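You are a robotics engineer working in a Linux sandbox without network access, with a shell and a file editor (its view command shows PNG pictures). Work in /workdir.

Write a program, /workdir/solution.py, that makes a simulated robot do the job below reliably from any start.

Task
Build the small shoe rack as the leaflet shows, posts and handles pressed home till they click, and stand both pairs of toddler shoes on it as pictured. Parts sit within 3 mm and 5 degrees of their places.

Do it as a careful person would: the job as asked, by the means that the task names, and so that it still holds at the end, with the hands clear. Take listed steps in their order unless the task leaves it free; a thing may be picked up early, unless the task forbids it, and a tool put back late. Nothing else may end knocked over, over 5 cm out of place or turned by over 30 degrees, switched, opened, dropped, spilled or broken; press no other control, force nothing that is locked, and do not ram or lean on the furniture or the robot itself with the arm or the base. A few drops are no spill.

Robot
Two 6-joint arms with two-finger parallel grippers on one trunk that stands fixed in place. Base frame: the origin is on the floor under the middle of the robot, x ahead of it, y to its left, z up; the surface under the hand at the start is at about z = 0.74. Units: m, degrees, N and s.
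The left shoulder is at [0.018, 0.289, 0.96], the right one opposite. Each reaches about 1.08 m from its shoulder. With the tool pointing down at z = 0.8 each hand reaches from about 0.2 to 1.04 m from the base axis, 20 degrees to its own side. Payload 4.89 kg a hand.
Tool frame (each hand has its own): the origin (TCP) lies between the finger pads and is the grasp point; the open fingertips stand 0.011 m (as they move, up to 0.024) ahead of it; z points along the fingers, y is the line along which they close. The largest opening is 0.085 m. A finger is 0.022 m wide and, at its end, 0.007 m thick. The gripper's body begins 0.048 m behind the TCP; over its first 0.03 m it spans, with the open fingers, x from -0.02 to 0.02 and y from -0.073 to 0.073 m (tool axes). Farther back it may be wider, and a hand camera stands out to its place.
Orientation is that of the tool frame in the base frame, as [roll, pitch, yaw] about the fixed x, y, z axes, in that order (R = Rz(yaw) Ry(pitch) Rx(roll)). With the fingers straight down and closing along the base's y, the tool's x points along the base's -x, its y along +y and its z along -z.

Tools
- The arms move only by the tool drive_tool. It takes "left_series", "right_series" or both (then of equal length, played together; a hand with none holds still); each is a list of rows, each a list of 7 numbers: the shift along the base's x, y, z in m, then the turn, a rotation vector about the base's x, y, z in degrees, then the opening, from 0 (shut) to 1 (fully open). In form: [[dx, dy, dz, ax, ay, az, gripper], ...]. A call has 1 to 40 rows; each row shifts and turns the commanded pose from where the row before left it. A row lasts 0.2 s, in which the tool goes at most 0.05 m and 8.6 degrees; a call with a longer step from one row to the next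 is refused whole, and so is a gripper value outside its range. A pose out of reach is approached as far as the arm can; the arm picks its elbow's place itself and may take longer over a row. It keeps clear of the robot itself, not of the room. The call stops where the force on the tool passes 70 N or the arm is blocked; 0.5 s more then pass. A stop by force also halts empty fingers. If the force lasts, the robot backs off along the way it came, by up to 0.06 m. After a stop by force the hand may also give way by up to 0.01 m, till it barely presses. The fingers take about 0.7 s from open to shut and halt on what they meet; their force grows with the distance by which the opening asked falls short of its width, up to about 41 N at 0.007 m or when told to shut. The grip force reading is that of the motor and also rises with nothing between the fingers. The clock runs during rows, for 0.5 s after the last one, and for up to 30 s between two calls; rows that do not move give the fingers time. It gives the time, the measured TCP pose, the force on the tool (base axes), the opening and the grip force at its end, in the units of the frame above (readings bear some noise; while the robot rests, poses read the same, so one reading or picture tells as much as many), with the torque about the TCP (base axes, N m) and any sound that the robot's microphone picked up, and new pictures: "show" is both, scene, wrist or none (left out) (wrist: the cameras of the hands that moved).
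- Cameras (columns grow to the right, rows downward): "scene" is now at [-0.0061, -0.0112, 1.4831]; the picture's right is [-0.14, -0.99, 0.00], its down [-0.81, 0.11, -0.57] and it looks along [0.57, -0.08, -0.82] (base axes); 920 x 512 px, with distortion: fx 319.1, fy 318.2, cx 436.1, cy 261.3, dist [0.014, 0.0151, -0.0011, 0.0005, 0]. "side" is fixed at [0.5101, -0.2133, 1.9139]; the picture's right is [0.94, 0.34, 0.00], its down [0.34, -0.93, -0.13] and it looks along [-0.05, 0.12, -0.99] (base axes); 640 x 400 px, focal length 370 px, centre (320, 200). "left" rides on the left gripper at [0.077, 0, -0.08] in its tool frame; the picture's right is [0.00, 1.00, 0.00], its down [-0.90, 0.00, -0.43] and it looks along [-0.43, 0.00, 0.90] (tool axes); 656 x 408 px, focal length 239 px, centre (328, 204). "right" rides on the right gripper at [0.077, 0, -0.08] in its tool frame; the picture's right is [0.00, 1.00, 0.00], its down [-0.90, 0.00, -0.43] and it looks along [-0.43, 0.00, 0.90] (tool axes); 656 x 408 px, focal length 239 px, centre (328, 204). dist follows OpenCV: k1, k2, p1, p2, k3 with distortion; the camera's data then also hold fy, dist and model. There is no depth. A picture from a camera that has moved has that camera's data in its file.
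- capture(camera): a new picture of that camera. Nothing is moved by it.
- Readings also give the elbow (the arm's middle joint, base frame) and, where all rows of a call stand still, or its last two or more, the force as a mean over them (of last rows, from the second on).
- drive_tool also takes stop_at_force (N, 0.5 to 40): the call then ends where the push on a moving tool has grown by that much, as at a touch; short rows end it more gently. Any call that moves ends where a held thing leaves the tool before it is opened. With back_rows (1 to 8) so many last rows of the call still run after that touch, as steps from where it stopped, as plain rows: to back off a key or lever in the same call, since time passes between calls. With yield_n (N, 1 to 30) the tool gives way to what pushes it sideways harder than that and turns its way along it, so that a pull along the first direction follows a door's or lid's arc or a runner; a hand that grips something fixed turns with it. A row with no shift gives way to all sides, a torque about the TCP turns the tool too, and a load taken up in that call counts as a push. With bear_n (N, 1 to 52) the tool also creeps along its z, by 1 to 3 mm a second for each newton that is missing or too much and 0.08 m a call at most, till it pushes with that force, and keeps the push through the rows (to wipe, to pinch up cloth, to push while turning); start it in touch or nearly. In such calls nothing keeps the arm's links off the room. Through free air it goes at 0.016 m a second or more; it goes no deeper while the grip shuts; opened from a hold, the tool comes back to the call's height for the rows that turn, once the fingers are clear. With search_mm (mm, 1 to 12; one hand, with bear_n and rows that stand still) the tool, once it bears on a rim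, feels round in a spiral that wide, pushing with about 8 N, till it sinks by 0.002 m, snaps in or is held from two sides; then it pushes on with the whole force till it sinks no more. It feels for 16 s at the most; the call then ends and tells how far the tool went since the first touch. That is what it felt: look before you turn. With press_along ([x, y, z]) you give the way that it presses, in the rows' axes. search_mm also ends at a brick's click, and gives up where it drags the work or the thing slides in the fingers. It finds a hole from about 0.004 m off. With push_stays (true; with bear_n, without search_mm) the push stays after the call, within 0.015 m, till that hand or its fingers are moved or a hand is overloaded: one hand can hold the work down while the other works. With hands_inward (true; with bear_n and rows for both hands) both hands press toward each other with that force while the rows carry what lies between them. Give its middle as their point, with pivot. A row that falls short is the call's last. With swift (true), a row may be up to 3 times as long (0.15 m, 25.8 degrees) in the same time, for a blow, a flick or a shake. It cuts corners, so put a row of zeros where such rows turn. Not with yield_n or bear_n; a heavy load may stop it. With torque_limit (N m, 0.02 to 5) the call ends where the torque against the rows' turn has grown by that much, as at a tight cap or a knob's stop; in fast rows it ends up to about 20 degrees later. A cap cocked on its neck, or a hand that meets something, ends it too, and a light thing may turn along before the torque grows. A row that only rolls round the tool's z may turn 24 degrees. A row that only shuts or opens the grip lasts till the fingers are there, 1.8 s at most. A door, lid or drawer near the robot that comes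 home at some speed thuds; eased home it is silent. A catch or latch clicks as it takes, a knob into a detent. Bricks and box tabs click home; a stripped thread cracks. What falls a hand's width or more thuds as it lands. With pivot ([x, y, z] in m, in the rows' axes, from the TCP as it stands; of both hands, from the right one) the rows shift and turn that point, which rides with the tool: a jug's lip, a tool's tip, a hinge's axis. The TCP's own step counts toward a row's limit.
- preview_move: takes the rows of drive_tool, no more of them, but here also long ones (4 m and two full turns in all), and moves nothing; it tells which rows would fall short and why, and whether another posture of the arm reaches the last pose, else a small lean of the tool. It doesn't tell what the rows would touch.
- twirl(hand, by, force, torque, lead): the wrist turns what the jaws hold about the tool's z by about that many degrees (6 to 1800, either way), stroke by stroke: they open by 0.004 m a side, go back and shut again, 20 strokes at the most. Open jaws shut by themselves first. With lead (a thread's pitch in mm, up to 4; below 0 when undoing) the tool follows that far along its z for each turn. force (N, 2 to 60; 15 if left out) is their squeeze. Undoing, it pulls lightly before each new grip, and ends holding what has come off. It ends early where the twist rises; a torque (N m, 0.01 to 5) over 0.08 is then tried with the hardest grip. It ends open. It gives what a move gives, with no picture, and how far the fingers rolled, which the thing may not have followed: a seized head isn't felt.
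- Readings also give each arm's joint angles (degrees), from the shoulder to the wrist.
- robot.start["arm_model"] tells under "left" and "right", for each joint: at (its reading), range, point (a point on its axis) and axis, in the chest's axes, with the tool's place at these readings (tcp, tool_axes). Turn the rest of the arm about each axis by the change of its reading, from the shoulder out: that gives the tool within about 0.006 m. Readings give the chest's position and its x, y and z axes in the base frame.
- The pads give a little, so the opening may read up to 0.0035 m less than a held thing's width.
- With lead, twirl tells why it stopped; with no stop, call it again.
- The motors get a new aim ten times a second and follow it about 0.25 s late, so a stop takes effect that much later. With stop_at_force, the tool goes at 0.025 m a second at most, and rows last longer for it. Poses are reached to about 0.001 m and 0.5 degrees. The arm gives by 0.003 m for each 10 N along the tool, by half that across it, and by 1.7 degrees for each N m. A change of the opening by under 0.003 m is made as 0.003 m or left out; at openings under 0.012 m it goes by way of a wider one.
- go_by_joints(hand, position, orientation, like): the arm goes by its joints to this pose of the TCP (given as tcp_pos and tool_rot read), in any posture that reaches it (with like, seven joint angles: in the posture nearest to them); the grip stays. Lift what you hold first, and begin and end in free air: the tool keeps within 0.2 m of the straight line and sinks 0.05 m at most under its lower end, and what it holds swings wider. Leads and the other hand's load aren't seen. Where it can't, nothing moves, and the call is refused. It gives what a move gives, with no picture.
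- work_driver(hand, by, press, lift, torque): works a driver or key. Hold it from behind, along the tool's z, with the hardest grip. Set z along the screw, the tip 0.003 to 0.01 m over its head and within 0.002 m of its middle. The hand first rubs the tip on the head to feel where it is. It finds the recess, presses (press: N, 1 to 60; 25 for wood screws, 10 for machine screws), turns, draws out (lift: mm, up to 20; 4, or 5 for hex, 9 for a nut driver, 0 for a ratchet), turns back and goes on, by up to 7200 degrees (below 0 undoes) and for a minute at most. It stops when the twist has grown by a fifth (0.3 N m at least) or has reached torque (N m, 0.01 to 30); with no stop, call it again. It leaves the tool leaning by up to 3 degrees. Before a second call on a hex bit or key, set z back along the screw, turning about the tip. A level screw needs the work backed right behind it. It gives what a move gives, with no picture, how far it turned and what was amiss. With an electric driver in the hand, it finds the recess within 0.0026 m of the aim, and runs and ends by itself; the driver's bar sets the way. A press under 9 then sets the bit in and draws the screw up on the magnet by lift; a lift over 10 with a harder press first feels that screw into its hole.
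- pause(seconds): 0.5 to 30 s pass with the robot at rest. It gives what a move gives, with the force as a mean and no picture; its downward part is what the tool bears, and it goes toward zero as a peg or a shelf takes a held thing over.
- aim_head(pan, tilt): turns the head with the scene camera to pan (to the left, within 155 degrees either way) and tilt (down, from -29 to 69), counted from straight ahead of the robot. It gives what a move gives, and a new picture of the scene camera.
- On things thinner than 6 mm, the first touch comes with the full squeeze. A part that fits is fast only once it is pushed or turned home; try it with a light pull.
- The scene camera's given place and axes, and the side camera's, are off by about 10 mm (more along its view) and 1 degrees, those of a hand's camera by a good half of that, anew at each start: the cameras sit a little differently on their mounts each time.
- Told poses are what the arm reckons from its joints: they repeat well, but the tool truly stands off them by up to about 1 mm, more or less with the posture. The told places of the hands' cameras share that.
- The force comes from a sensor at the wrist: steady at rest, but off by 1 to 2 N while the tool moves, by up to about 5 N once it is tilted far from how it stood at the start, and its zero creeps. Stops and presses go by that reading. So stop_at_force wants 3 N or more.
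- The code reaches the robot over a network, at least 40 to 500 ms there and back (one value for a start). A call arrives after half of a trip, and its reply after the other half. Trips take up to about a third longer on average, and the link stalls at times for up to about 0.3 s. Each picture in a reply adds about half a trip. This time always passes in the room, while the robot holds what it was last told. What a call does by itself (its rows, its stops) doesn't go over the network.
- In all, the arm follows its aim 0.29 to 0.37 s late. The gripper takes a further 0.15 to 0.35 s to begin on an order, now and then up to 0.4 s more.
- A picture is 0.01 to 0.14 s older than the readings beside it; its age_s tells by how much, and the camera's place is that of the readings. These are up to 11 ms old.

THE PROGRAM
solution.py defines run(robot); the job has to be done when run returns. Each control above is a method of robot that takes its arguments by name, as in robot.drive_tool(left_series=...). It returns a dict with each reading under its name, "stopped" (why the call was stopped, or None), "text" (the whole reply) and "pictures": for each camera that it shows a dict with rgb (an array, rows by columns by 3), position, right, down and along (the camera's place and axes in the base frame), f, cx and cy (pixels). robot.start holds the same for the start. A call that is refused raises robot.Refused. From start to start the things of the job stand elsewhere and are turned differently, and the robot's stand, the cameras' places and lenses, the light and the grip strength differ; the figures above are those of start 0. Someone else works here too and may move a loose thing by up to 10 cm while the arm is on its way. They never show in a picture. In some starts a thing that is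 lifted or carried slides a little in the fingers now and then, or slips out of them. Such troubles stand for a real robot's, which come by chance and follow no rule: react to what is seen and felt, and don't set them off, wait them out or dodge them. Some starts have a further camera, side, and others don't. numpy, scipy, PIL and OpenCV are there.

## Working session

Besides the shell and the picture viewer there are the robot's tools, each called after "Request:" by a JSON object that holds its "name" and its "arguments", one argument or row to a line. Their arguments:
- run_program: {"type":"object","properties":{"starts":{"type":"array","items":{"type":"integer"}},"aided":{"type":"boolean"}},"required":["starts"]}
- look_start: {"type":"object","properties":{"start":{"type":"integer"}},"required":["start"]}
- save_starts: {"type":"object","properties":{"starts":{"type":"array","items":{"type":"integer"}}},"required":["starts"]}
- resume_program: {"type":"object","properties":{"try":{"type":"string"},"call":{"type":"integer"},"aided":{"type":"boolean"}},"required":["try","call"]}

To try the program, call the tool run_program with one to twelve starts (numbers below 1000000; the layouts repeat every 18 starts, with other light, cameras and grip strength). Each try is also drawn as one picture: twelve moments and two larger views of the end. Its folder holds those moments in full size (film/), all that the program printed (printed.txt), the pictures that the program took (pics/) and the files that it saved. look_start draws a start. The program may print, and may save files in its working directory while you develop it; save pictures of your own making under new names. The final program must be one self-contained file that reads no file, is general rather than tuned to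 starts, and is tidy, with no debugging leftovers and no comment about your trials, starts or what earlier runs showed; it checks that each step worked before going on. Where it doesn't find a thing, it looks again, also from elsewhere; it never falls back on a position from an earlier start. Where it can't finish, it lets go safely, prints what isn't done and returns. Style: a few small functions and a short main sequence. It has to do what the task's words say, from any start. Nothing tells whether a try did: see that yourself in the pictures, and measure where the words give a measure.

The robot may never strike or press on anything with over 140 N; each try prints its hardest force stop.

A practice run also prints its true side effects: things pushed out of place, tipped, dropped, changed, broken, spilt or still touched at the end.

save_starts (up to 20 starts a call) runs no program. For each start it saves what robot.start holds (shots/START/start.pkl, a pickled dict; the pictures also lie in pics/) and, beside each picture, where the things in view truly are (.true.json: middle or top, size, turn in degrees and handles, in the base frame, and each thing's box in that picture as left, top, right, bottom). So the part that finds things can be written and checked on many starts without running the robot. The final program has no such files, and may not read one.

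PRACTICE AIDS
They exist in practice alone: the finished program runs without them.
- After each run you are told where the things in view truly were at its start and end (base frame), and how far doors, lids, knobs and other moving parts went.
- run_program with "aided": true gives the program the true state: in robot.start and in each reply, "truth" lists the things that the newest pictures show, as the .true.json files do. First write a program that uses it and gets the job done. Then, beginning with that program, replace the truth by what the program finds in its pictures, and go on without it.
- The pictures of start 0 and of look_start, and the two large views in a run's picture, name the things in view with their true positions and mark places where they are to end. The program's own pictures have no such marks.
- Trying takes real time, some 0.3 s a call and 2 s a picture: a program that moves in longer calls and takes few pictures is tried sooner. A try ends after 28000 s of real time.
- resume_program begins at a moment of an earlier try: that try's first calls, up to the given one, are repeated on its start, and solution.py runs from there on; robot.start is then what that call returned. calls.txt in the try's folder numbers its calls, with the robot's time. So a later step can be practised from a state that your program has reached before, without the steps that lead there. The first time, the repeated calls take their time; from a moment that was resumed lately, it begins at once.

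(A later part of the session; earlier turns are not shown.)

```bash
cd /workdir && cat src/e_steps.py dev/log.py dev/h.py
```

```text
# ---------------------------------------------------------------- handling one part

def pick_up(bench, part, move):
    """Looks at the part from above and again from close by, and takes it."""
    arm, planned = use(bench, move.arm), part.pose
    arm.opening = 0.085
    far = look_at(bench, part, arm.coordinates(part.pose @ move.take)[6])
    if not confirm(bench, [far], part) or misfit(part.pose, planned, part.shape) > 0.02:
        raise Mishap(f'the {part.kind.name} is no longer where it was')
    arm.opening = move.width + part.kind.spare
    travel(bench, back(part.pose @ move.take, APPROACH))
    near = arm.look()
    if not (confirm(bench, [near], part) and confirm(bench, [far, near], part)):
        raise Mishap(f'the {part.kind.name} has moved')
    T = part.pose @ move.take
    arm.feel(back(T, APPROACH - 0.01), T)
    short = apply(inv(arm.pose), T[:3, 3])[2]
    if short > 0.007:
        raise Mishap(f'the fingers met something on their way round the {part.kind.name}')
    if short > 0.0008:
        arm.move(back(arm.pose, 0.001))
    arm.grip(0)
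    if abs(arm.width - move.width) > 0.003 + 0.12 * move.width:
        raise Mishap(f'the {part.kind.name} is not between the fingers')
    part.pose = T @ inv(move.grip)


def see_in_hand(bench, view, part):
    """Corrects the pose of the part in the hand, where it may have slid or sit off its middle."""
    tool, others = view.hand.pose, bench.others(part)
    play = (4, 2, 3, 3, 3, 3) if part.kind.shoe else (0.01 if part.kind is ROD else 4, 0.1, 2, 0.1, 2, 0.1)
    best = 0.45, part.pose
    for shift in (0, 15, -15, 30, -30) if part.kind in (RAIL, HANDLE) else (0,):
        trial = Thing(part.shape, part.pose @ mm(x=shift))
        refine([view], trial, others, play, (10, 6, 4, 2.5), about=tool)
        best = max(best, (support([view], trial, others) - 0.08 * (shift != 0), trial.pose), key=lambda b: b[0])
    part.pose = best[1]


def lower(arm, part, goal, force):
    """Lowers the part till it touches, and tells how far above its goal it stays."""
    T = goal @ inv(part.pose) @ arm.pose
    above = up(T, min(arm.pose[2, 3] - T[2, 3], HOVER - 0.005))
    carry(arm, part, lambda: arm.feel(above, up(T, -0.006), force=force))
    return arm.pose[2, 3] - T[2, 3]


def seat(arm, part, goal):
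    """Lowers the part into its place, feeling for the way in; tells whether it went home."""
    kind, arm.heard = part.kind, ''
    gap = lower(arm, part, goal, 4)
    if gap > 0.004 and not kind.shoe:
        gap = lower(arm, part, goal, 7)
    if gap > 0.004 and kind in (POST, RAIL, HANDLE):
        height = arm.pose[2, 3]
        carry(arm, part, lambda: arm.drive([STILL] * 3, bear_n=12, search_mm=4, press_along=[0, 0, -1]))
        gap -= height - arm.pose[2, 3]
    if gap <= 0.004 and kind.clicks and 'snap' not in arm.heard:
        carry(arm, part, lambda: arm.drive([[0, 0, -0.0035, 0, 0, 0]] * 4 + [STILL]))
    return 'snap' in arm.heard or gap <= (0.008 if kind.shoe else 0.004)


def let_go(arm):
    arm.grip(min(arm.width + RELEASE, 0.085))
    arm.move(back(arm.pose, APPROACH), pace=0.4)


def set_down(bench, part, goal):
    travel(bench, up(goal @ inv(part.pose) @ bench.arm.pose, HOVER), part)
    lower(bench.arm, part, up(goal, -0.004), 3)
    let_go(bench.arm)


def put_in(bench, part, goal):
    """Carries the part to its place, looks at it and the rack once more, and seats it."""
    arm, place = bench.arm, inv(bench.rack.pose) @ goal
    hold = inv(part.pose) @ arm.pose
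    round_the_end = [frame(*apply(bench.rack.pose, (-0.11, 1.2 * place[1, 3], 0))[:2], 0) @ frame(*-(goal @ hold)[:2, 3], 0) @ goal @ hold]
    via = round_the_end if part.kind is POST else []
    for _ in range(3):
        travel(bench, up(bench.rack.pose @ place @ inv(part.pose) @ arm.pose, HOVER), part, via)
        view, via = arm.look(), []
        see_in_hand(bench, view, part)
        if not confirm(bench, [view], bench.rack):
            raise Mishap('the rack is no longer where it was')
        if seat(arm, part, bench.rack.pose @ place):
            return let_go(arm)
        carry(arm, part, lambda: arm.move(up(arm.pose, 0.02), pace=0.3))
    raise Mishap(f"the {part.kind.name} won't go in")


def press_home(bench, part):
    """Presses on top of a part with the shut fingertips, and listens for the click."""
    arm, skin = bench.arm, part.skin()
    T = frame(*part.middle()[:2], skin[:, 2].max() + 0.024) @ DOWN
    arm.opening, arm.heard = 0, ''
    travel(bench, up(T, 0.02))
    arm.feel(up(T, -0.006))
    arm.drive([STILL] * 10, bear_n=38)
    arm.move(up(arm.pose, APPROACH), pace=0.4)
    return 'snap' in arm.heard


def in_place(bench, part, place):
    """Whether a part sits at its place, with some of the allowed 3 mm and 5 degrees to spare."""
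    off = [inv(bench.rack.pose @ place @ twin) @ part.pose for twin in part.kind.twins]
    if part.kind in (POST, ROD):
        return any(norm(T[:3, 3]) < 0.0027 and angle(T[:3, 0], (1, 0, 0)) < 3 for T in off)
    return any(norm(T[:2, 3]) < 0.0022 and abs(T[2, 3]) < 0.004 and norm(turn_of(T)) < 4 for T in off)


def inspect(bench, part):
    bench.arm.opening = 0.085
    view = look_at(bench, part)
    if not (confirm(bench, [view], bench.rack) and confirm(bench, [view], part)):
        raise Mishap(f'the {part.kind.name} is not where it was let go')


def bring(bench, part, move, place):
    """Makes one move with a part; tells whether the part now sits at its place."""
    arm, origin = move.arm, part.pose
    try:
        pick_up(bench, part, move)
        origin = part.pose
        if move.rest is not None:
            set_down(bench, part, move.goal)
            part.pose = move.rest
            inspect(bench, part)
            return False
        put_in(bench, part, move.goal)
    except Mishap:
        if arm.holds() and abs(arm.width - move.width) < 0.01:
            set_down(bench, part, origin)
        raise
    if part.kind.clicks and 'snap' in arm.heard:
        return True
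    inspect(bench, part)
    return in_place(bench, part, place) and (not part.kind.clicks or press_home(bench, part))


def free_hand(bench):
    arm = bench.arm
    arm.grip(min(arm.width + 0.02, 0.085))
    arm.move(back(arm.pose, APPROACH), pace=0.4)


def fit(bench, kind, place):
    """Gets a part of this kind to its place. After a mishap it looks for all things anew."""
    for attempt in range(7):
        try:
            part, move = choose(bench, kind, bench.rack.pose @ place)
            if bring(bench, part, move, place):
                return None if kind.shoe else bench.build_in(part, place)
        except Mishap as mishap:
            print(f'{mishap}; looking again')
            free_hand(bench)
            survey(bench, shift=0.03 * (attempt % 3 - 1))
    raise Failure(f'the {kind.name} could not be put in its place')


def run(robot):
    bench, todo = Bench(robot), list(PLACES)
    try:
        get_to_know(bench)
        while todo:
            fit(bench, *todo[0])
            todo.pop(0)
    except (Failure, Mishap, robot.Refused) as reason:
        print(f'Stopped: {reason}. Not done:', ', '.join(kind.name for kind, _ in todo))
        free_hand(bench)
    park(bench)


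# ---- development logging only
import pickle as _pk, time as _time, traceback as _tb
_LOG=open('log.txt','w',buffering=1); _S=dict(n=0,calls=0,t=0,truth={},bench=None)
def _log(*a): _LOG.write(f"[{_S['calls']} t{_S['t']:.0f}] "+' '.join(str(x) for x in a)+'\n')
np.set_printoptions(precision=1,suppress=True,linewidth=200)
_read=Arm.read
def _r(self,reply):
    _read(self,reply); _S['t']=reply['time_s']; _S['calls']+=1; self.force=reply[self.name+'_ft_force']
    ex=[l for l in reply['text'].splitlines() if not l.startswith(('left','right','chest','head','time_s','stop'))]
    if reply['stopped'] and 'as much as was asked' not in reply['stopped']: ex.append(reply['stopped'][:150])
    if ex: _log('   !',ex)
Arm.read=_r
def _look(self):
    r=self.robot.capture(camera=self.name); _S['calls']+=1; _S['n']+=1; _S['truth']=r.get('truth') or []
    v=View(r['pictures'][self.name],self.camera,Thing(hand_shape(round(1000*self.width)),self.pose)); v.n=_S['n']
    b=_S['bench']
    _pk.dump(dict(pic={**r['pictures'][self.name],'rgb':cv2.imencode('.png',r['pictures'][self.name]['rgb'])[1]},truth=_S['truth'],hand=self.name,pose=self.pose,width=self.width,cam=(self.camera.pose,self.camera.grey),
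        rack=b.rack.pose,built=_S.setdefault('built',[]),parts=[(p.kind.name,p.pose) for p in b.parts],holders=[(h.shape is RING,h.pose) for h in b.holders],origin=b.origin,wall=b.wall,spots=b.spots),open(f"v{_S['n']:03}.pkl",'wb'))
    return v
Arm.look=_look
def _err(t):
    key={'post':'rack post','rod':'shelf rod'}.get(t.kind.name,t.kind.name.replace(' shoe','')) if t.kind else 'bottom tier'
    m=t.middle() if t.kind else apply(t.pose,TIER.middle)
    c=[x for x in _S['truth'] if key in x['name']]
    if not c: return ''
    x=min(c,key=lambda x:norm(m-x['centre'])); return f"err {(m-x['centre'])*1000} {wrap(2*(heading(t.pose)-x['yaw']+(90 if not t.kind or t.kind is RAIL else 0)))/2:.1f} tilt {angle(t.pose[:3,0 if t.kind is POST else 2],UP):.0f}/{x['tilt']}"
def _wrap(name,after):
    f=globals()[name]
    def g(*a,**k):
        try: r=f(*a,**k)
        except (Mishap,Failure) as e:
            if name in('bring','choose'): _log('MISHAP',e)
            raise
        after(r,*a,**k); return r
    globals()[name]=g
_settle=settle
def settle(v,t,o): _S['score']=_settle(v,t,o); return _S['score']
_wrap('confirm',lambda r,b,v,t: len(v)<3 and _log('  confirm',t.kind.name if t.kind else 'rack',[x.n for x in v],r,f"{_S['score']:.2f}",_err(t)))
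_wrap('search',lambda r,b,v,l,rests: _log('  search',l[0].kind.name,len(rests),r and (r.kind.name,(r.middle()-b.origin)*1000,round(heading(r.pose)),round(angle(r.pose[:3,2],UP)))))
def _d(arm,T): c=arm.coordinates(T); return f'l{norm(c[3:6]):.0f}y{c[6]:.0f}'
_wrap('choose',lambda r,b,k,g: _log('MOVE',k.name,r[1].arm.name,f'{r[1].cost:.1f}',(r[0].middle()-b.origin)*1000,_d(r[1].arm,r[0].pose@r[1].take),_d(r[1].arm,r[1].goal@r[1].grip),'' if r[1].rest is None else ('via',(r[1].rest[:3,3]-b.origin)*1000)))
_wrap('pick_up',lambda r,b,p,m: _log('  picked',f'w{m.arm.width*1000:.1f}',(inv(m.arm.pose)@p.pose)[:3,3]*1000-inv(m.grip)[:3,3]*1000))
_sih=see_in_hand
def see_in_hand(b,v,p):
    a=inv(v.hand.pose)@p.pose; m=apply(a,p.shape.middle); _sih(b,v,p); c=inv(v.hand.pose)@p.pose
    _log('  inhand',v.n,(apply(c,p.shape.middle)-m)*1000,turn_of(c@inv(a)),f'{support([v],p,b.others(p)):.2f}',_err(p))
_wrap('lower',lambda r,a,p,g,f: _log('  lower',f,f'gap {r*1000:.1f}',a.force))
_wrap('seat',lambda r,a,p,g: _log('  seat',r,a.heard,a.force))
_wrap('press_home',lambda r,b,p: _log('  press',r))
_wrap('in_place',lambda r,b,p,pl: _log('  in_place',r,min(((inv(b.rack.pose@pl@t)@p.pose)[:3,3]*1000 for t in p.kind.twins),key=norm),min((turn_of(inv(b.rack.pose@pl@t)@p.pose) for t in p.kind.twins),key=norm)))
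_wrap('calibrate',lambda r,v,t: _log('calibrated',t.pose[:3,3]*1000,[np.r_[a.camera.pose[:3,3]*1000,turn_of(a.camera.pose)] for a in _S['bench'].arms],support(v,t,[]).round(2),_err(t)))
_wrap('find_wall',lambda r,b,v: _log('wall',round(b.wall-b.origin[1],3)))
_bi=Bench.build_in
def _b(self,part,place): _bi(self,part,place); _S['built'].append((part.kind.name,place))
Bench.build_in=_b
_init=Bench.__init__
def _i(self,robot): _init(self,robot); _S['bench']=self; _S['calls']=0
Bench.__init__=_i
_run=run
def run(robot):
    try: _run(robot)
    except Exception: _log(_tb.format_exc()); raise
    _log('END cpu',round(_time.process_time()))
import sys,pickle,time,glob,os
for f in sorted(glob.glob('/workdir/src/[a-z]_*.py')): exec(compile(open(f).read(),f,'exec'))
np.set_printoptions(precision=2,suppress=True,linewidth=200)
STARTS=(0,4,5,6,7,9,11,12,13,14,15,17)
def loadv(f,cams):
    d=pickle.load(open(f,'rb')); h=d['hand']; st=d['state']
    v=View(d['pic'],cams[h],Thing(hand_shape(round(1000*st[h+'_width'])),frame(*st[h+'_tcp_pos'],*st[h+'_tool_rot'])))
    v.truth=d['truth']; return v
def draw(view,things,sc=1.5,hand=False):
    im=cv2.resize(np.clip(view.rgb*(2.5 if hand else 1),0,255).astype(np.uint8),None,fx=sc,fy=sc,interpolation=cv2.INTER_CUBIC)
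    for t in things:
        P,miss,_=view.edges(t,[o for o in things if o is not t],2.5)
        for a,m in zip((view.project(P)[0]+.5)*sc-.5,miss): cv2.circle(im,tuple(np.round(a*16).astype(int).tolist()),14,(0,255,0) if abs(m)<1.5 else (255,0,0),-1,cv2.LINE_AA,4)
    if hand:
        for p in view.hand.shape.pieces:
            q=view.project(apply(view.hand.pose,p.corners))[0]
            cv2.polylines(im,[cv2.convexHull(np.clip(q*sc,-5000,5000).astype(np.int32))],True,(255,255,0),1)
    return im
def save(name,ims,cols=2):
    ims=[i[::-1,::-1] for i in ims]
    h=max(i.shape[0] for i in ims); w=max(i.shape[1] for i in ims)
    W=np.zeros((h*((len(ims)+cols-1)//cols),w*cols,3),np.uint8)
    for n,i in enumerate(ims): W[n//cols*h:n//cols*h+i.shape[0],n%cols*w:n%cols*w+i.shape[1]]=i
    cv2.imwrite(name,W[...,::-1])
cal=pickle.load(open('/workdir/v/cal.pkl','rb'))
def cams_of(s):
    c={}
    for k,(p,g) in cal[s][0].items(): c[k]=Camera(); c[k].pose=p; c[k].grey=g
    return c
```

Request:
{"name": "run_program", "arguments": {
  "starts": [0,5,12],
  "aided": true
}}

```text
start 0: the program ran to its end; ended at 1505 s after 589 calls; force stops 0; side effects: none; picture: runs/010_start0/film.png
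truly, at the start (base frame, m): bottom tier middle [0.638, -0.065, 0.767], turned -90.0 degrees; end rail middle [0.46, 0.021, 0.773], turned 100.0 degrees; end rail middle [0.453, 0.118, 0.773], turned -90.0 degrees; shelf rod middle [0.548, -0.316, 0.763], turned 0.0 degrees; shelf rod middle [0.548, -0.358, 0.763], turned 0.0 degrees; shelf rod middle [0.548, -0.4, 0.763], turned 0.0 degrees; shelf rod middle [0.548, -0.442, 0.763], turned 0.0 degrees; shelf rod middle [0.548, -0.484, 0.763], turned 0.0 degrees; left pink toddler shoe middle [0.638, 0.21, 0.783], turned 4.0 degrees; right pink toddler shoe middle [0.434, 0.355, 0.783], turned 170.0 degrees; left teal toddler shoe middle [0.657, 0.396, 0.781], turned 30.0 degrees; right teal toddler shoe middle [0.404, 0.201, 0.783], turned 21.0 degrees; rack post middle [0.412, -0.029, 0.812], turned -90.0 degrees; rack post middle [0.484, -0.029, 0.812], turned -90.0 degrees; rack post middle [0.412, -0.101, 0.812], turned -90.0 degrees; rack post middle [0.484, -0.101, 0.812], turned -90.0 degrees
truly, at the end (base frame, m): bottom tier middle [0.638, -0.065, 0.767], turned -90.0 degrees; end rail middle [0.639, -0.23, 0.89], turned -90.0 degrees; end rail middle [0.639, 0.1, 0.89], turned 90.0 degrees; shelf rod middle [0.699, -0.064, 0.898], turned 90.0 degrees; shelf rod middle [0.669, -0.065, 0.898], turned 90.0 degrees; shelf rod middle [0.639, -0.065, 0.898], turned 90.0 degrees; shelf rod middle [0.609, -0.065, 0.898], turned 90.0 degrees; shelf rod middle [0.579, -0.064, 0.898], turned 90.0 degrees; left pink toddler shoe middle [0.642, 0.045, 0.937], turned -2.0 degrees; right pink toddler shoe middle [0.643, -0.023, 0.937], turned -1.0 degrees; left teal toddler shoe middle [0.643, -0.105, 0.937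], turned -1.0 degrees; right teal toddler shoe middle [0.551, -0.054, 0.8], turned 8.0 degrees; rack post middle [0.578, 0.1, 0.824], turned -92.0 degrees; rack post middle [0.698, 0.1, 0.824], turned -89.0 degrees; rack post middle [0.578, -0.23, 0.824], turned -90.0 degrees; rack post middle [0.698, -0.23, 0.824], turned -90.0 degrees
stopped in row 9 (right hand): the held thing left the tool; the commanded pose is now the measured one; looking again
the handle is not where it was let go; looking again
the handle is not where it was let go; looking again
the handle is not where it was let go; looking again
the handle is not where it was let go; looking again
stopped in row 5 (right hand): the held thing left the tool; the commanded pose is now the measured one; looking again
the handle is not where it was let go; looking again
the right teal shoe is not where it was let go; looking again
the fingers met something on their way round the right teal shoe; looking again
the fingers met something on their way round the right teal shoe; looking again
the fingers met something on their way round the right teal shoe; looking again
the fingers met something on their way round the right teal shoe; looking again
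the fingers met something on their way round the right teal shoe; looking again
the fingers met something on their way round the right teal shoe; looking again
Stopped: the right teal shoe could not be put in its place. Not done: right teal shoe

start 5: the program ran to its end; ended at 484 s after 210 calls; force stops 0; side effects: none; picture: runs/010_start5/film.png
truly, at the start (base frame, m): bottom tier middle [0.692, -0.009, 0.767], turned -91.0 degrees; end rail middle [0.469, 0.12, 0.773], turned -91.0 degrees; end rail middle [0.51, 0.177, 0.773], turned -91.0 degrees; shelf rod middle [0.597, -0.259, 0.763], turned -1.0 degrees; shelf rod middle [0.597, -0.301, 0.763], turned -1.0 degrees; shelf rod middle [0.596, -0.343, 0.763], turned -1.0 degrees; shelf rod middle [0.595, -0.385, 0.763], turned -1.0 degrees; shelf rod middle [0.595, -0.427, 0.763], turned -1.0 degrees; left pink toddler shoe middle [0.697, 0.265, 0.783], turned 3.0 degrees; right pink toddler shoe middle [0.494, 0.411, 0.783], turned -87.0 degrees; left teal toddler shoe middle [0.742, 0.418, 0.783], turned 22.0 degrees; right teal toddler shoe middle [0.522, 0.269, 0.783], turned 6.0 degrees; rack post middle [0.466, 0.031, 0.812], turned -91.0 degrees; rack post middle [0.538, 0.029, 0.812], turned -91.0 degrees; rack post middle [0.465, -0.041, 0.812], turned -91.0 degrees; rack post middle [0.537, -0.043, 0.812], turned -91.0 degrees
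truly, at the end (base frame, m): bottom tier middle [0.692, -0.009, 0.767], turned -91.0 degrees; end rail middle [0.69, -0.174, 0.89], turned -91.0 degrees; end rail middle [0.694, 0.156, 0.89], turned 89.0 degrees; shelf rod middle [0.752, -0.009, 0.898], turned 89.0 degrees; shelf rod middle [0.597, -0.301, 0.763], turned -1.0 degrees; shelf rod middle [0.596, -0.343, 0.763], turned -1.0 degrees; shelf rod middle [0.595, -0.385, 0.763], turned -1.0 degrees; shelf rod middle [0.595, -0.427, 0.763], turned -1.0 degrees; left pink toddler shoe middle [0.697, 0.265, 0.783], turned 3.0 degrees; right pink toddler shoe middle [0.495, 0.411, 0.783], turned -87.0 degrees; left teal toddler shoe middle [0.742, 0.418, 0.783], turned 22.0 degrees; right teal toddler shoe middle [0.522, 0.269, 0.783], turned 6.0 degrees; rack post middle [0.635, 0.157, 0.824], turned -95.0 degrees; rack post middle [0.755, 0.155, 0.824], turned -94.0 degrees; rack post middle [0.629, -0.173, 0.824], turned -90.0 degrees; rack post middle [0.749, -0.175, 0.824], turned -90.0 degrees
Stopped: the rod could not be put in its place. Not done: rod, rod, rod, rod, rod, handle, handle, left pink shoe, right pink shoe, left teal shoe, right teal shoe

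start 12: the program ran to its end; ended at 556 s after 211 calls; force stops 0; side effects: none; picture: runs/010_start12/film.png
truly, at the start (base frame, m): bottom tier middle [0.641, 0.041, 0.767], turned -90.0 degrees; end rail middle [0.441, 0.132, 0.773], turned -72.0 degrees; end rail middle [0.456, 0.223, 0.773], turned -90.0 degrees; shelf rod middle [0.552, -0.211, 0.763], turned 0.0 degrees; shelf rod middle [0.552, -0.253, 0.763], turned 0.0 degrees; shelf rod middle [0.552, -0.295, 0.763], turned 0.0 degrees; shelf rod middle [0.552, -0.337, 0.763], turned 0.0 degrees; shelf rod middle [0.552, -0.379, 0.763], turned 0.0 degrees; left pink toddler shoe middle [0.641, 0.315, 0.783], turned 4.0 degrees; right pink toddler shoe middle [0.438, 0.496, 0.783], turned 68.0 degrees; left teal toddler shoe middle [0.634, 0.517, 0.779], turned 99.0 degrees; right teal toddler shoe middle [0.416, 0.33, 0.783], turned 179.0 degrees; rack post middle [0.415, 0.076, 0.812], turned -90.0 degrees; rack post middle [0.487, 0.076, 0.812], turned -90.0 degrees; rack post middle [0.415, 0.004, 0.812], turned -90.0 degrees; rack post middle [0.487, 0.004, 0.812], turned -90.0 degrees
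truly, at the end (base frame, m): bottom tier middle [0.632, 0.046, 0.767], turned -91.0 degrees; end rail middle [0.629, -0.119, 0.89], turned -91.0 degrees; end rail middle [0.636, 0.211, 0.89], turned 89.0 degrees; shelf rod middle [0.693, 0.046, 0.898], turned 89.0 degrees; shelf rod middle [0.552, -0.253, 0.763], turned 0.0 degrees; shelf rod middle [0.552, -0.295, 0.763], turned 0.0 degrees; shelf rod middle [0.552, -0.337, 0.763], turned 0.0 degrees; shelf rod middle [0.552, -0.379, 0.763], turned 0.0 degrees; left pink toddler shoe middle [0.641, 0.315, 0.783], turned 4.0 degrees; right pink toddler shoe middle [0.431, 0.519, 0.779], turned 88.0 degrees; left teal toddler shoe middle [0.637, 0.522, 0.778], turned 96.0 degrees; right teal toddler shoe middle [0.416, 0.33, 0.783], turned 179.0 degrees; rack post middle [0.575, 0.212, 0.824], turned -94.0 degrees; rack post middle [0.695, 0.21, 0.824], turned -93.0 degrees; rack post middle [0.569, -0.118, 0.824], turned -79.0 degrees; rack post middle [0.689, -0.12, 0.824], turned -92.0 degrees
Stopped: the rod could not be put in its place. Not done: rod, rod, rod, rod, rod, handle, handle, left pink shoe, right pink shoe, left teal shoe, right teal shoe
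```

```bash
cd /workdir && ls runs/010_start0 | head -8 && cat runs/010_start0/log.txt | cut -c1-220 | head -230
```

```text
calls.txt
film
film.png
log.txt
pics
printed.txt
solution.py
v001.pkl
[3 t5] wall 0.64
[20 t50] calibrated [638.1 -65.3 751.7] [array([ 1.9,  0.5,  4. , -0.5,  0.2, -0.3]), array([ 0.5,  2.8, -6.6, -0.5, -0.1,  0.2])] 0.96 err [ 0.1 -0.3  1.7] -0.1 tilt 0/0
[20 t50] wall 0.632
[33 t75]   search rod 1 ('rod', array([ -90.6, -335.2,   12.9]), 0, 0)
[33 t75]   search rod 1 ('rod', array([ -90.6, -293.2,   12.9]), 0, 0)
[33 t75]   search rod 1 ('rod', array([ -90.7, -419. ,   12.9]), 180, 0)
[33 t75]   search rod 1 ('rod', array([ -90.7, -377.1,   12.9]), 180, 0)
[33 t75]   search rod 1 ('rod', array([ -90.5, -251.2,   12.9]), 180, 0)
[33 t75]   search end rail 1 ('end rail', array([-184.6,  183.1,   22.7]), 180, 0)
[33 t75]   search end rail 1 ('end rail', array([-178. ,   86. ,   22.8]), 10, 0)
[33 t75]   search handle 2 ('handle', array([-164. , -203.2,    9.9]), 179, 102)
[33 t75]   search handle 2 ('handle', array([-183.8, -136.2,    9.8]), -9, 102)
[33 t75]   search left pink shoe 1 ('right pink shoe', array([-203.3,  420.3,   32.4]), 170, 1)
[33 t75]   search left pink shoe 1 ('left pink shoe', array([ -0.4, 275. ,  32.7]), 4, 0)
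[33 t75]   search left teal shoe 1 ('right teal shoe', array([-234.6,  266.4,   32. ]), 21, 1)
[33 t75]   search left teal shoe 1 ('left teal shoe', array([ 19. , 458.6,  31.6]), 30, 8)
[33 t75]   search post 1 ('post', array([-154.1,  -36. ,   62.5]), -17, 90)
[33 t75]   search post 1 ('post', array([-154. ,   36.1,   62.5]), 16, 90)
[33 t75]   search post 1 ('post', array([-226. ,  -35.9,   62.5]), -58, 90)
[33 t75]   search post 1 ('post', array([-226.2,   36.1,   62.5]), 23, 90)
[33 t75] MOVE post left 0.0 [-154.    36.1   62.5] l0y-1 l0y-0 
[35 t98]   confirm post [16] True 0.75 err [-0.5 -0.   2.2] -80.2 tilt 0/0
[37 t101]   confirm post [17] True 0.87 err [-0.2  0.   2.2] -85.6 tilt 0/0
[37 t101]   confirm post [16, 17] True 0.89 err [-0.3  0.   2.2] 85.2 tilt 0/0
[39 t107]   picked w15.9 [1.  0.1 0.2]
[41 t112]   inhand 18 [ 0.1 -0.  -0.8] [ 0.   0.4 -0. ] 0.87 err [ 0.  -0.4  2.6] 73.8 tilt 0/0
[41 t112]   confirm rack [18] True 0.99 err [-0.4 -0.1  1.8] -0.1 tilt 0/0
[42 t115]   lower 4 gap 1.8 [0.4, -0.1, 0.5]
[43 t117]    ! ['heard: snap']
[43 t117]   seat True heard: snap [-5.3, 2.2, 26.5]
[45 t122] MOVE post left 0.0 [-226.2   36.1   62.5] l0y-0 l0y-0 
[47 t126]   confirm post [19] True 0.79 err [-0.2  0.3  2.2] -63.6 tilt 0/0
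[49 t128]   confirm post [20] True 0.88 err [-0.3 -0.1  3.6] -75.9 tilt 2/0
[49 t128]   confirm post [19, 20] True 0.92 err [-0.4 -0.1  3.6] -75.6 tilt 2/0
[52 t137]   picked w15.9 [ 0.8 -0.6  1.7]
[54 t141]   inhand 21 [-1.   0.  -0.2] [-0.  -0.4  0. ] 0.79 err [ 0.8 -0.8  3.1] 82.0 tilt 0/2
[54 t141]   confirm rack [21] True 0.96 err [-0.1 -0.2  1.8] -0.1 tilt 0/0
[55 t144]   lower 4 gap 2.9 [0.3, -0.3, 1.1]
[56 t146]    ! ['heard: snap']
[56 t146]   seat True heard: snap [-2.9, 2.0, 28.8]
[58 t150] MOVE post right 0.3 [-154.1  -36.    62.5] l0y0 l0y-0 
[61 t159]   confirm post [22] True 0.81 err [ 0.2 -0.4  2.2] 74.0 tilt 0/0
[63 t161]   confirm post [23] True 0.86 err [ 0.6 -0.1  2.2] 72.4 tilt 0/0
[63 t161]   confirm post [22, 23] True 0.92 err [ 0.5 -0.2  2.2] 71.6 tilt 0/0
[65 t167]   picked w15.9 [-0.5  0.7  0.2]
[67 t172]   inhand 24 [ 0.6 -0.  -0.3] [0.  0.6 0. ] 0.71 err [0.3 0.5 1.8] -86.2 tilt 0/0
[67 t172]   confirm rack [24] True 0.98 err [ 0.5 -0.2  1.8] -0.1 tilt 0/0
[68 t175]   lower 4 gap 1.5 [0.5, -0.3, 1.7]
[69 t177]    ! ['heard: snap']
[69 t177]   seat True heard: snap [-5.6, -1.3, 27.8]
[71 t182] MOVE post right 0.0 [-226.   -35.9   62.5] l0y1 l0y-0 
[73 t186]   confirm post [25] True 0.71 err [-0.7 -0.2  2.2] 27.7 tilt 0/0
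[75 t188]   confirm post [26] True 0.81 err [-0.4 -0.2  2.2] 31.3 tilt 0/0
[75 t188]   confirm post [25, 26] True 0.84 err [-0.5 -0.2  2.2] 29.7 tilt 0/0
[77 t195]   picked w15.9 [-0.5 -0.1  0.3]
[79 t199]   inhand 27 [-0.3 -0.  -0.6] [0.  0.4 0. ] 0.81 err [ 0.2 -0.2  1.9] -40.4 tilt 0/0
[79 t199]   confirm rack [27] True 0.90 err [ 0.6 -0.8  1.8] -0.0 tilt 0/0
[80 t202]   lower 4 gap 20.4 [-0.7, 0.8, 0.6]
[81 t204]   lower 7 gap 1.7 [0.6, 0.6, 2.2]
[82 t206]    ! ['heard: snap']
[82 t206]   seat True heard: snap [-6.4, 0.7, 31.3]
[84 t211] MOVE end rail right 1.1 [-178.    86.    22.8] l0y190 l0y-0 
[86 t218]   confirm end rail [28] True 0.95 err [-0.4 -0.3  1.5] 0.2 tilt 0/0
[88 t220]   confirm end rail [29] True 0.97 err [-0.4 -0.4  1.5] 0.2 tilt 0/0
[88 t220]   confirm end rail [28, 29] True 0.98 err [-0.4 -0.3  1.5] 0.2 tilt 0/0
[90 t227]   picked w25.9 [-0.4 -0.4  0.8]
[92 t234]   inhand 30 [-0.3  0.   1. ] [ 0.  -0.1 -0. ] 0.91 err [ 1.  -0.5  1.1] -0.1 tilt 0/0
[92 t234]   confirm rack [30] True 0.98 err [ 0.7 -1.1  1.7] -0.0 tilt 0/0
[93 t238]   lower 4 gap -1.4 [1.3, -0.2, 1.6]
[93 t238]   seat True  [1.3, -0.2, 1.6]
[97 t243]   confirm rack [31] True 0.98 err [ 0.2 -0.9  1.7] -0.1 tilt 0/0
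[97 t243]   confirm end rail [31] True 0.93 err [-0.3 -0.8  0.2] 0.1 tilt 0/0
[97 t243]   in_place True [ 0.2  0.  -1.4] [0.2 0.2 0.1]
[97 t243] MOVE end rail right 1.0 [-184.6  183.1   22.7] l0y180 l0y-0 
[99 t251]   confirm end rail [32] True 0.95 err [-0.3 -0.4  1.5] -0.1 tilt 0/0
[101 t253]   confirm end rail [33] True 0.96 err [-0.  -0.6  1.5] -0.1 tilt 0/0
[101 t253]   confirm end rail [32, 33] True 0.97 err [-0.  -0.5  1.5] -0.1 tilt 0/0
[103 t259]   picked w25.9 [-0.2 -0.4  0.2]
[105 t266]   inhand 34 [-0.4  0.1  0.5] [-0.   0.1  0. ] 0.78 err [ 0.6 -0.8  1. ] -0.1 tilt 0/1
[105 t266]   confirm rack [34] True 0.97 err [0.5 0.6 1.8] -0.1 tilt 0/0
[106 t269]   lower 4 gap 16.5 [-0.3, -0.6, -0.1]
[107 t272]   lower 7 gap -0.5 [0.4, -0.6, 1.7]
[107 t272]   seat True  [0.4, -0.6, 1.7]
[111 t277]   confirm rack [35] True 0.98 err [-0.1  0.3  1.8] -0.1 tilt 0/0
[111 t277]   confirm end rail [35] True 0.94 err [ 0.6 -0.3  1. ] -0.1 tilt 0/0
[111 t277]   in_place True [ 0.3  0.4 -0.5] [0.1 0.1 0. ]
[111 t277] MOVE rod right 1.0 [ -90.5 -251.2   12.9] l0y-0 l0y90 
[113 t282]   confirm rod [36] True 0.95 err [-0.  -0.1  1.7] -0.1 tilt 0/0
[115 t286]   confirm rod [37] True 0.97 err [-1.2  0.   1.7] -0.1 tilt 0/0
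[115 t286]   confirm rod [36, 37] True 0.98 err [-0.6  0.   1.7] -0.1 tilt 0/0
[117 t292]   picked w10.7 [ 0.3 -0.5  0. ]
[119 t297]   inhand 38 [-0.2  0.3  0.3] [-0.  -0.6  0.2] 0.96 err [ 0.1 -0.4  1.4] -0.2 tilt 1/1
[119 t297]   confirm rack [38] True 0.98 err [ 0.  -0.5  1.8] -0.1 tilt 0/0
[120 t301]   lower 4 gap 0.0 [0.3, -0.1, 1.9]
[120 t301]   seat True  [0.3, -0.1, 1.9]
[124 t308]   confirm rack [39] True 0.99 err [0.3 0.  1.8] -0.1 tilt 0/0
[124 t308]   confirm rod [39] True 0.96 err [ 1.1 -1.3  1.5] -0.0 tilt 0/0
[124 t308]   in_place True [-0.3 -0.8  0. ] [-0.1  0.3  0.1]
[124 t308] MOVE rod right 0.5 [ -90.6 -293.2   12.9] l0y-0 l0y90 
[126 t313]   confirm rod [40] True 0.95 err [-0.2 -0.1  1.7] -0.1 tilt 0/0
[128 t316]   confirm rod [41] True 0.97 err [-1.2 -0.1  1.7] -0.1 tilt 0/0
[128 t316]   confirm rod [40, 41] True 0.98 err [-0.6 -0.1  1.7] -0.1 tilt 0/0
[130 t322]   picked w10.7 [ 0.7 -0.2  0.6]
[131 t325]    ! ['stopped in row 9 (right hand): the held thing left the tool; the commanded pose is now the measured one']
[146 t350]   search rod 1 ('rod', array([ -72.6, -237.3,   10. ]), 14, 3)
[146 t350] MOVE rod right 2.1 [ -72.6 -237.3   10. ] l3y14 l0y90 
[149 t360]   confirm rod [48] True 0.95 err [-0.3 -0.6  1.8] 0.2 tilt 3/32
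[151 t363]   confirm rod [49] True 0.97 err [-1.8 -0.7  1.8] 0.2 tilt 3/22
[151 t363]   confirm rod [48, 49] True 0.98 err [-1.2 -0.5  1.8] 0.2 tilt 3/22
[153 t369]   picked w10.7 [-0.7 -0.1  0. ]
[155 t374]   inhand 50 [ 0.1  0.1 -0.1] [-0.   0.4  0.1] 0.94 err [-0.3 -1.6  2.2] -0.4 tilt 0/24
[155 t374]   confirm rack [50] True 0.95 err [ 0.  -1.   1.7] -0.1 tilt 0/0
[156 t378]   lower 4 gap 0.7 [0.0, 0.1, 1.7]
[156 t378]   seat True  [0.0, 0.1, 1.7]
[160 t386]   confirm rack [51] True 0.94 err [0.2 0.1 1.7] -0.1 tilt 0/0
[160 t386]   confirm rod [51] True 0.86 err [0.4 2.2 2.3] -0.4 tilt 0/23
[160 t386]   in_place True [-2.   0.3  0.6] [ 0.2 -0.4 -0.3]
[160 t386] MOVE rod right 0.5 [ -90.3 -334.9   13. ] l0y-0 l0y90 
[162 t391]   confirm rod [52] True 0.95 err [-0.2 -0.   1.7] -0.1 tilt 0/0
[164 t394]   confirm rod [53] True 0.97 err [-1.6  0.1  1.7] -0.1 tilt 0/0
[164 t394]   confirm rod [52, 53] True 0.98 err [-0.6  0.1  1.7] -0.1 tilt 0/0
[166 t400]   picked w10.7 [0.2 0.  0.6]
[168 t405]   inhand 54 [ 0.2  0.1 -0.4] [-0.   0.7  0. ] 0.96 err [-0.  -0.6  1.8] -0.3 tilt 1/0
[168 t405]   confirm rack [54] True 0.95 err [-0.1 -1.1  1.7] -0.1 tilt 0/0
[169 t409]   lower 4 gap 0.3 [0.3, -0.4, 1.4]
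[169 t409]   seat True  [0.3, -0.4, 1.4]
[173 t417]   confirm rack [55] True 0.89 err [ 0.4 -0.1  1.7] -0.1 tilt 0/0
[173 t417]   confirm rod [55] True 0.95 err [0.5 1.2 2. ] -0.4 tilt 1/0
[173 t417]   in_place True [-1.2  0.2  0.3] [-0.1  0.6 -0.3]
[173 t417] MOVE rod right 0.5 [ -90.1 -376.8   12.9] l0y-0 l0y90 
[175 t422]   confirm rod [56] True 0.95 err [ 0.1 -0.2  1.7] -0.1 tilt 0/0
[177 t425]   confirm rod [57] True 0.97 err [-1.   0.1  1.7] -0.1 tilt 0/0
[177 t425]   confirm rod [56, 57] True 0.98 err [-0.2  0.   1.7] -0.1 tilt 0/0
[180 t433]   picked w10.7 [-0.1 -0.   1.9]
[182 t437]   inhand 58 [ 0.3 -0.1 -1.3] [ 0.   0.9 -0.1] 0.96 err [-0.4 -0.3  2.5] 0.2 tilt 1/0
[182 t437]   confirm rack [58] True 0.92 err [0.1 0.1 1.7] -0.1 tilt 0/0
[183 t441]   lower 4 gap 1.1 [0.1, -0.8, 2.0]
[183 t441]   seat True  [0.1, -0.8, 2.0]
[187 t449]   confirm rack [59] True 0.93 err [ 0.3 -0.3  1.7] -0.1 tilt 0/0
[187 t449]   confirm rod [59] True 0.97 err [-0.   1.9  2.7] -0.3 tilt 0/0
[187 t449]   in_place True [2.2 0.6 1. ] [-0.1 -0.4 -0.2]
[187 t449] MOVE rod right 0.5 [ -90.8 -418.9   12.9] l0y-0 l0y90 
[189 t453]   confirm rod [60] True 0.95 err [ 0.  -0.2  1.7] -0.1 tilt 0/0
[191 t456]   confirm rod [61] True 0.97 err [-1.6 -0.   1.7] -0.1 tilt 0/0
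[191 t456]   confirm rod [60, 61] True 0.98 err [-0.9 -0.   1.7] -0.1 tilt 0/0
[193 t463]   picked w10.4 [ 0.2  0.2 -0.1]
[195 t468]   inhand 62 [ 0.  -0.  -0.7] [0.  0.2 0. ] 0.96 err [-0.  -1.   1.7] 0.1 tilt 1/0
[195 t468]   confirm rack [62] True 0.93 err [-0.  -1.   1.7] -0.1 tilt 0/0
[196 t472]   lower 4 gap 0.9 [0.4, -0.4, 1.7]
[196 t472]   seat True  [0.4, -0.4, 1.7]
[200 t479]   confirm rack [63] True 0.89 err [0.3 0.1 1.7] -0.1 tilt 0/0
[200 t479]   confirm rod [63] True 0.96 err [ 0.1 -0.4  2.5] -0.1 tilt 0/0
[200 t479]   in_place True [-0.6  0.4  0.8] [ 0.1 -0.2  0. ]
[200 t479] MOVE handle right 5.6 [-163.9 -203.     9.8] l7y-1 l75y-0 ('via', array([ -90.5, -251.2,    0. ]))
[202 t487]   confirm handle [64] True 0.96 
[204 t489]   confirm handle [65] True 0.97 
[204 t489]   confirm handle [64, 65] True 0.98 
[207 t497]   picked w11.8 [0.6 1.6 2.5]
[209 t504]   lower 3 gap 4.3 [0.9, 1.5, 0.8]
[213 t512]   confirm rack [66] True 0.90 err [ 0.5 -0.3  1.7] 0.0 tilt 0/0
[213 t512]   confirm handle [66] False 0.01 
[228 t536]   search handle 2 ('handle', array([ -95.5, -241.2,    9.8]), 75, 102)
[228 t536] MOVE handle right 7.3 [ -95.5 -241.2    9.8] l7y75 l75y0 ('via', array([-178.,   86.,    0.]))
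[231 t550]   confirm handle [73] True 0.94 
[233 t553]   confirm handle [74] True 0.95 
[233 t553]   confirm handle [73, 74] True 0.97 
[235 t559]   picked w11.8 [-0.8  0.8 -0.4]
[237 t570]   lower 3 gap 1.6 [-1.8, -1.7, 3.4]
[241 t575]   confirm rack [75] True 0.71 err [1.7 1.4 1.7] -1.1 tilt 0/0
[241 t575]   confirm handle [75] False 0.29 
[256 t588]   search handle 2 None
[256 t588]   search left pink shoe 1 None
[256 t588]   search handle 2 None
[256 t588]   search left pink shoe 3 ('left pink shoe', array([ 101.4, -506.1,   29.1]), -69, 90)
[256 t588]   search handle 20 None
[256 t588] MOVE handle right 4.8 [-183.8 -135.4    9.8] l7y-9 l75y45 ('via', array([-183.8, -136.2,    0. ]))
[258 t618]    ! ['heard: thud']
[259 t618]   confirm handle [82] True 0.87 
[261 t620]   confirm handle [83] True 0.95 
[261 t620]   confirm handle [82, 83] True 0.92 
[263 t626]   picked w11.8 [0.4 0.5 0.5]
[265 t635]   lower 3 gap 2.0 [2.4, -1.5, 1.5]
[269 t643]   confirm rack [84] True 0.78 err [ 0.4 -0.6  1.7] -0.1 tilt 0/0
[269 t643]   confirm handle [84] False 0.03 
[284 t669]   search handle 2 ('handle', array([-207.2, -100.8,   23.9]), 28, 0)
[284 t669]   search handle 2 ('handle', array([-195.8,  -18.3,   17.7]), -4, 78)
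[284 t669]   search left pink shoe 1 ('left pink shoe', array([ -0.7, 275.5,  32.2]), 4, 1)
[284 t669] MOVE handle right 0.5 [-207.2 -100.8   23.9] l0y28 l0y-0 
[287 t684]   confirm handle [91] True 0.97 
[289 t687]   confirm handle [92] True 0.98 
[289 t687]   confirm handle [91, 92] True 0.99 
[292 t694]   picked w11.5 [-0.5  0.2  2. ]
[294 t698]   inhand 93 [-0.  -0.1 -0.4] [ 0.   1.8 -0. ] 0.94 
[294 t698]   confirm rack [93] True 0.92 err [ 0.6 -0.3  1.7] -0.1 tilt 0/0
[295 t702]   lower 4 gap 9.0 [0.7, 0.1, -0.2]
[296 t704]   lower 7 gap 2.6 [0.0, -0.1, 1.5]
[297 t706]    ! ['heard: snap']
[297 t706]   seat True heard: snap [-3.5, -0.7, 26.0]
[299 t710] MOVE handle right 7.2 [-195.8  -18.3   17.7] l17y-4 l75y45 ('via', array([-183.8, -136.2,    0. ]))
[301 t716]   confirm handle [94] True 0.94 
[303 t719]   confirm handle [95] True 0.95 
[303 t719]   confirm handle [94, 95] True 0.96 
[306 t726]   picked w11.5 [0.6 0.1 6.2]
[308 t734]   lower 3 gap 2.4 [2.4, -1.0, 1.2]
[312 t742]   confirm rack [96] True 0.78 err [ 0.2 -0.6  1.7] -0.1 tilt 0/0
[312 t742]   confirm handle [96] False 0.13 
[327 t767]   search handle 2 ('handle', array([-181.8, -118.6,    9.8]), 27, 102)
[327 t767] MOVE handle right 5.0 [-181.8 -118.6    9.8] l7y27 l75y45 ('via', array([-183.8, -136.2,    0. ]))
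[330 t787]   confirm handle [103] True 0.96 
[332 t790]   confirm handle [104] True 0.89 
[332 t790]   confirm handle [103, 104] True 0.91 
[334 t796]   picked w11.8 [0.4 0.1 0.1]
[335 t798]    ! ['stopped in row 5 (right hand): the held thing left the tool; the commanded pose is now the measured one']
[350 t824]   search handle 2 ('handle', array([-178. , -126.1,    9.8]), 27, 102)
[350 t824] MOVE handle right 4.9 [-178.  -126.1    9.8] l7y27 l75y45 ('via', array([-183.8, -136.2,    0. ]))
[353 t842]   confirm handle [111] True 0.96 
[355 t844]   confirm handle [112] True 0.91 
[355 t844]   confirm handle [111, 112] True 0.88 
[357 t851]   picked w11.8 [ 0.6  0.3 -0.3]
[359 t859]   lower 3 gap 2.1 [2.2, -1.7, 1.9]
[363 t867]   confirm rack [113] True 0.74 err [ 0.5 -0.5  1.6] -0.1 tilt 0/0
[363 t867]   confirm handle [113] False 0.04 
[378 t893]   search handle 2 ('handle', array([-205.3, -100.1,   23.9]), 30, 0)
[378 t893] MOVE handle left 0.2 [-205.3 -100.1   23.9] l0y30 l0y-0 
[380 t901]   confirm handle [120] True 0.97 
[382 t904]   confirm handle [121] True 0.98 
[382 t904]   confirm handle [120, 121] True 0.99 
[384 t910]   picked w11.5 [-0.  -0.2  0.7]
[386 t914]   inhand 122 [-0.   0.  -1.2] [-0.   1.7  0. ] 0.94 
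[386 t914]   confirm rack [122] True 0.93 err [-0.1 -0.1  1.6] -0.1 tilt 0/0
```

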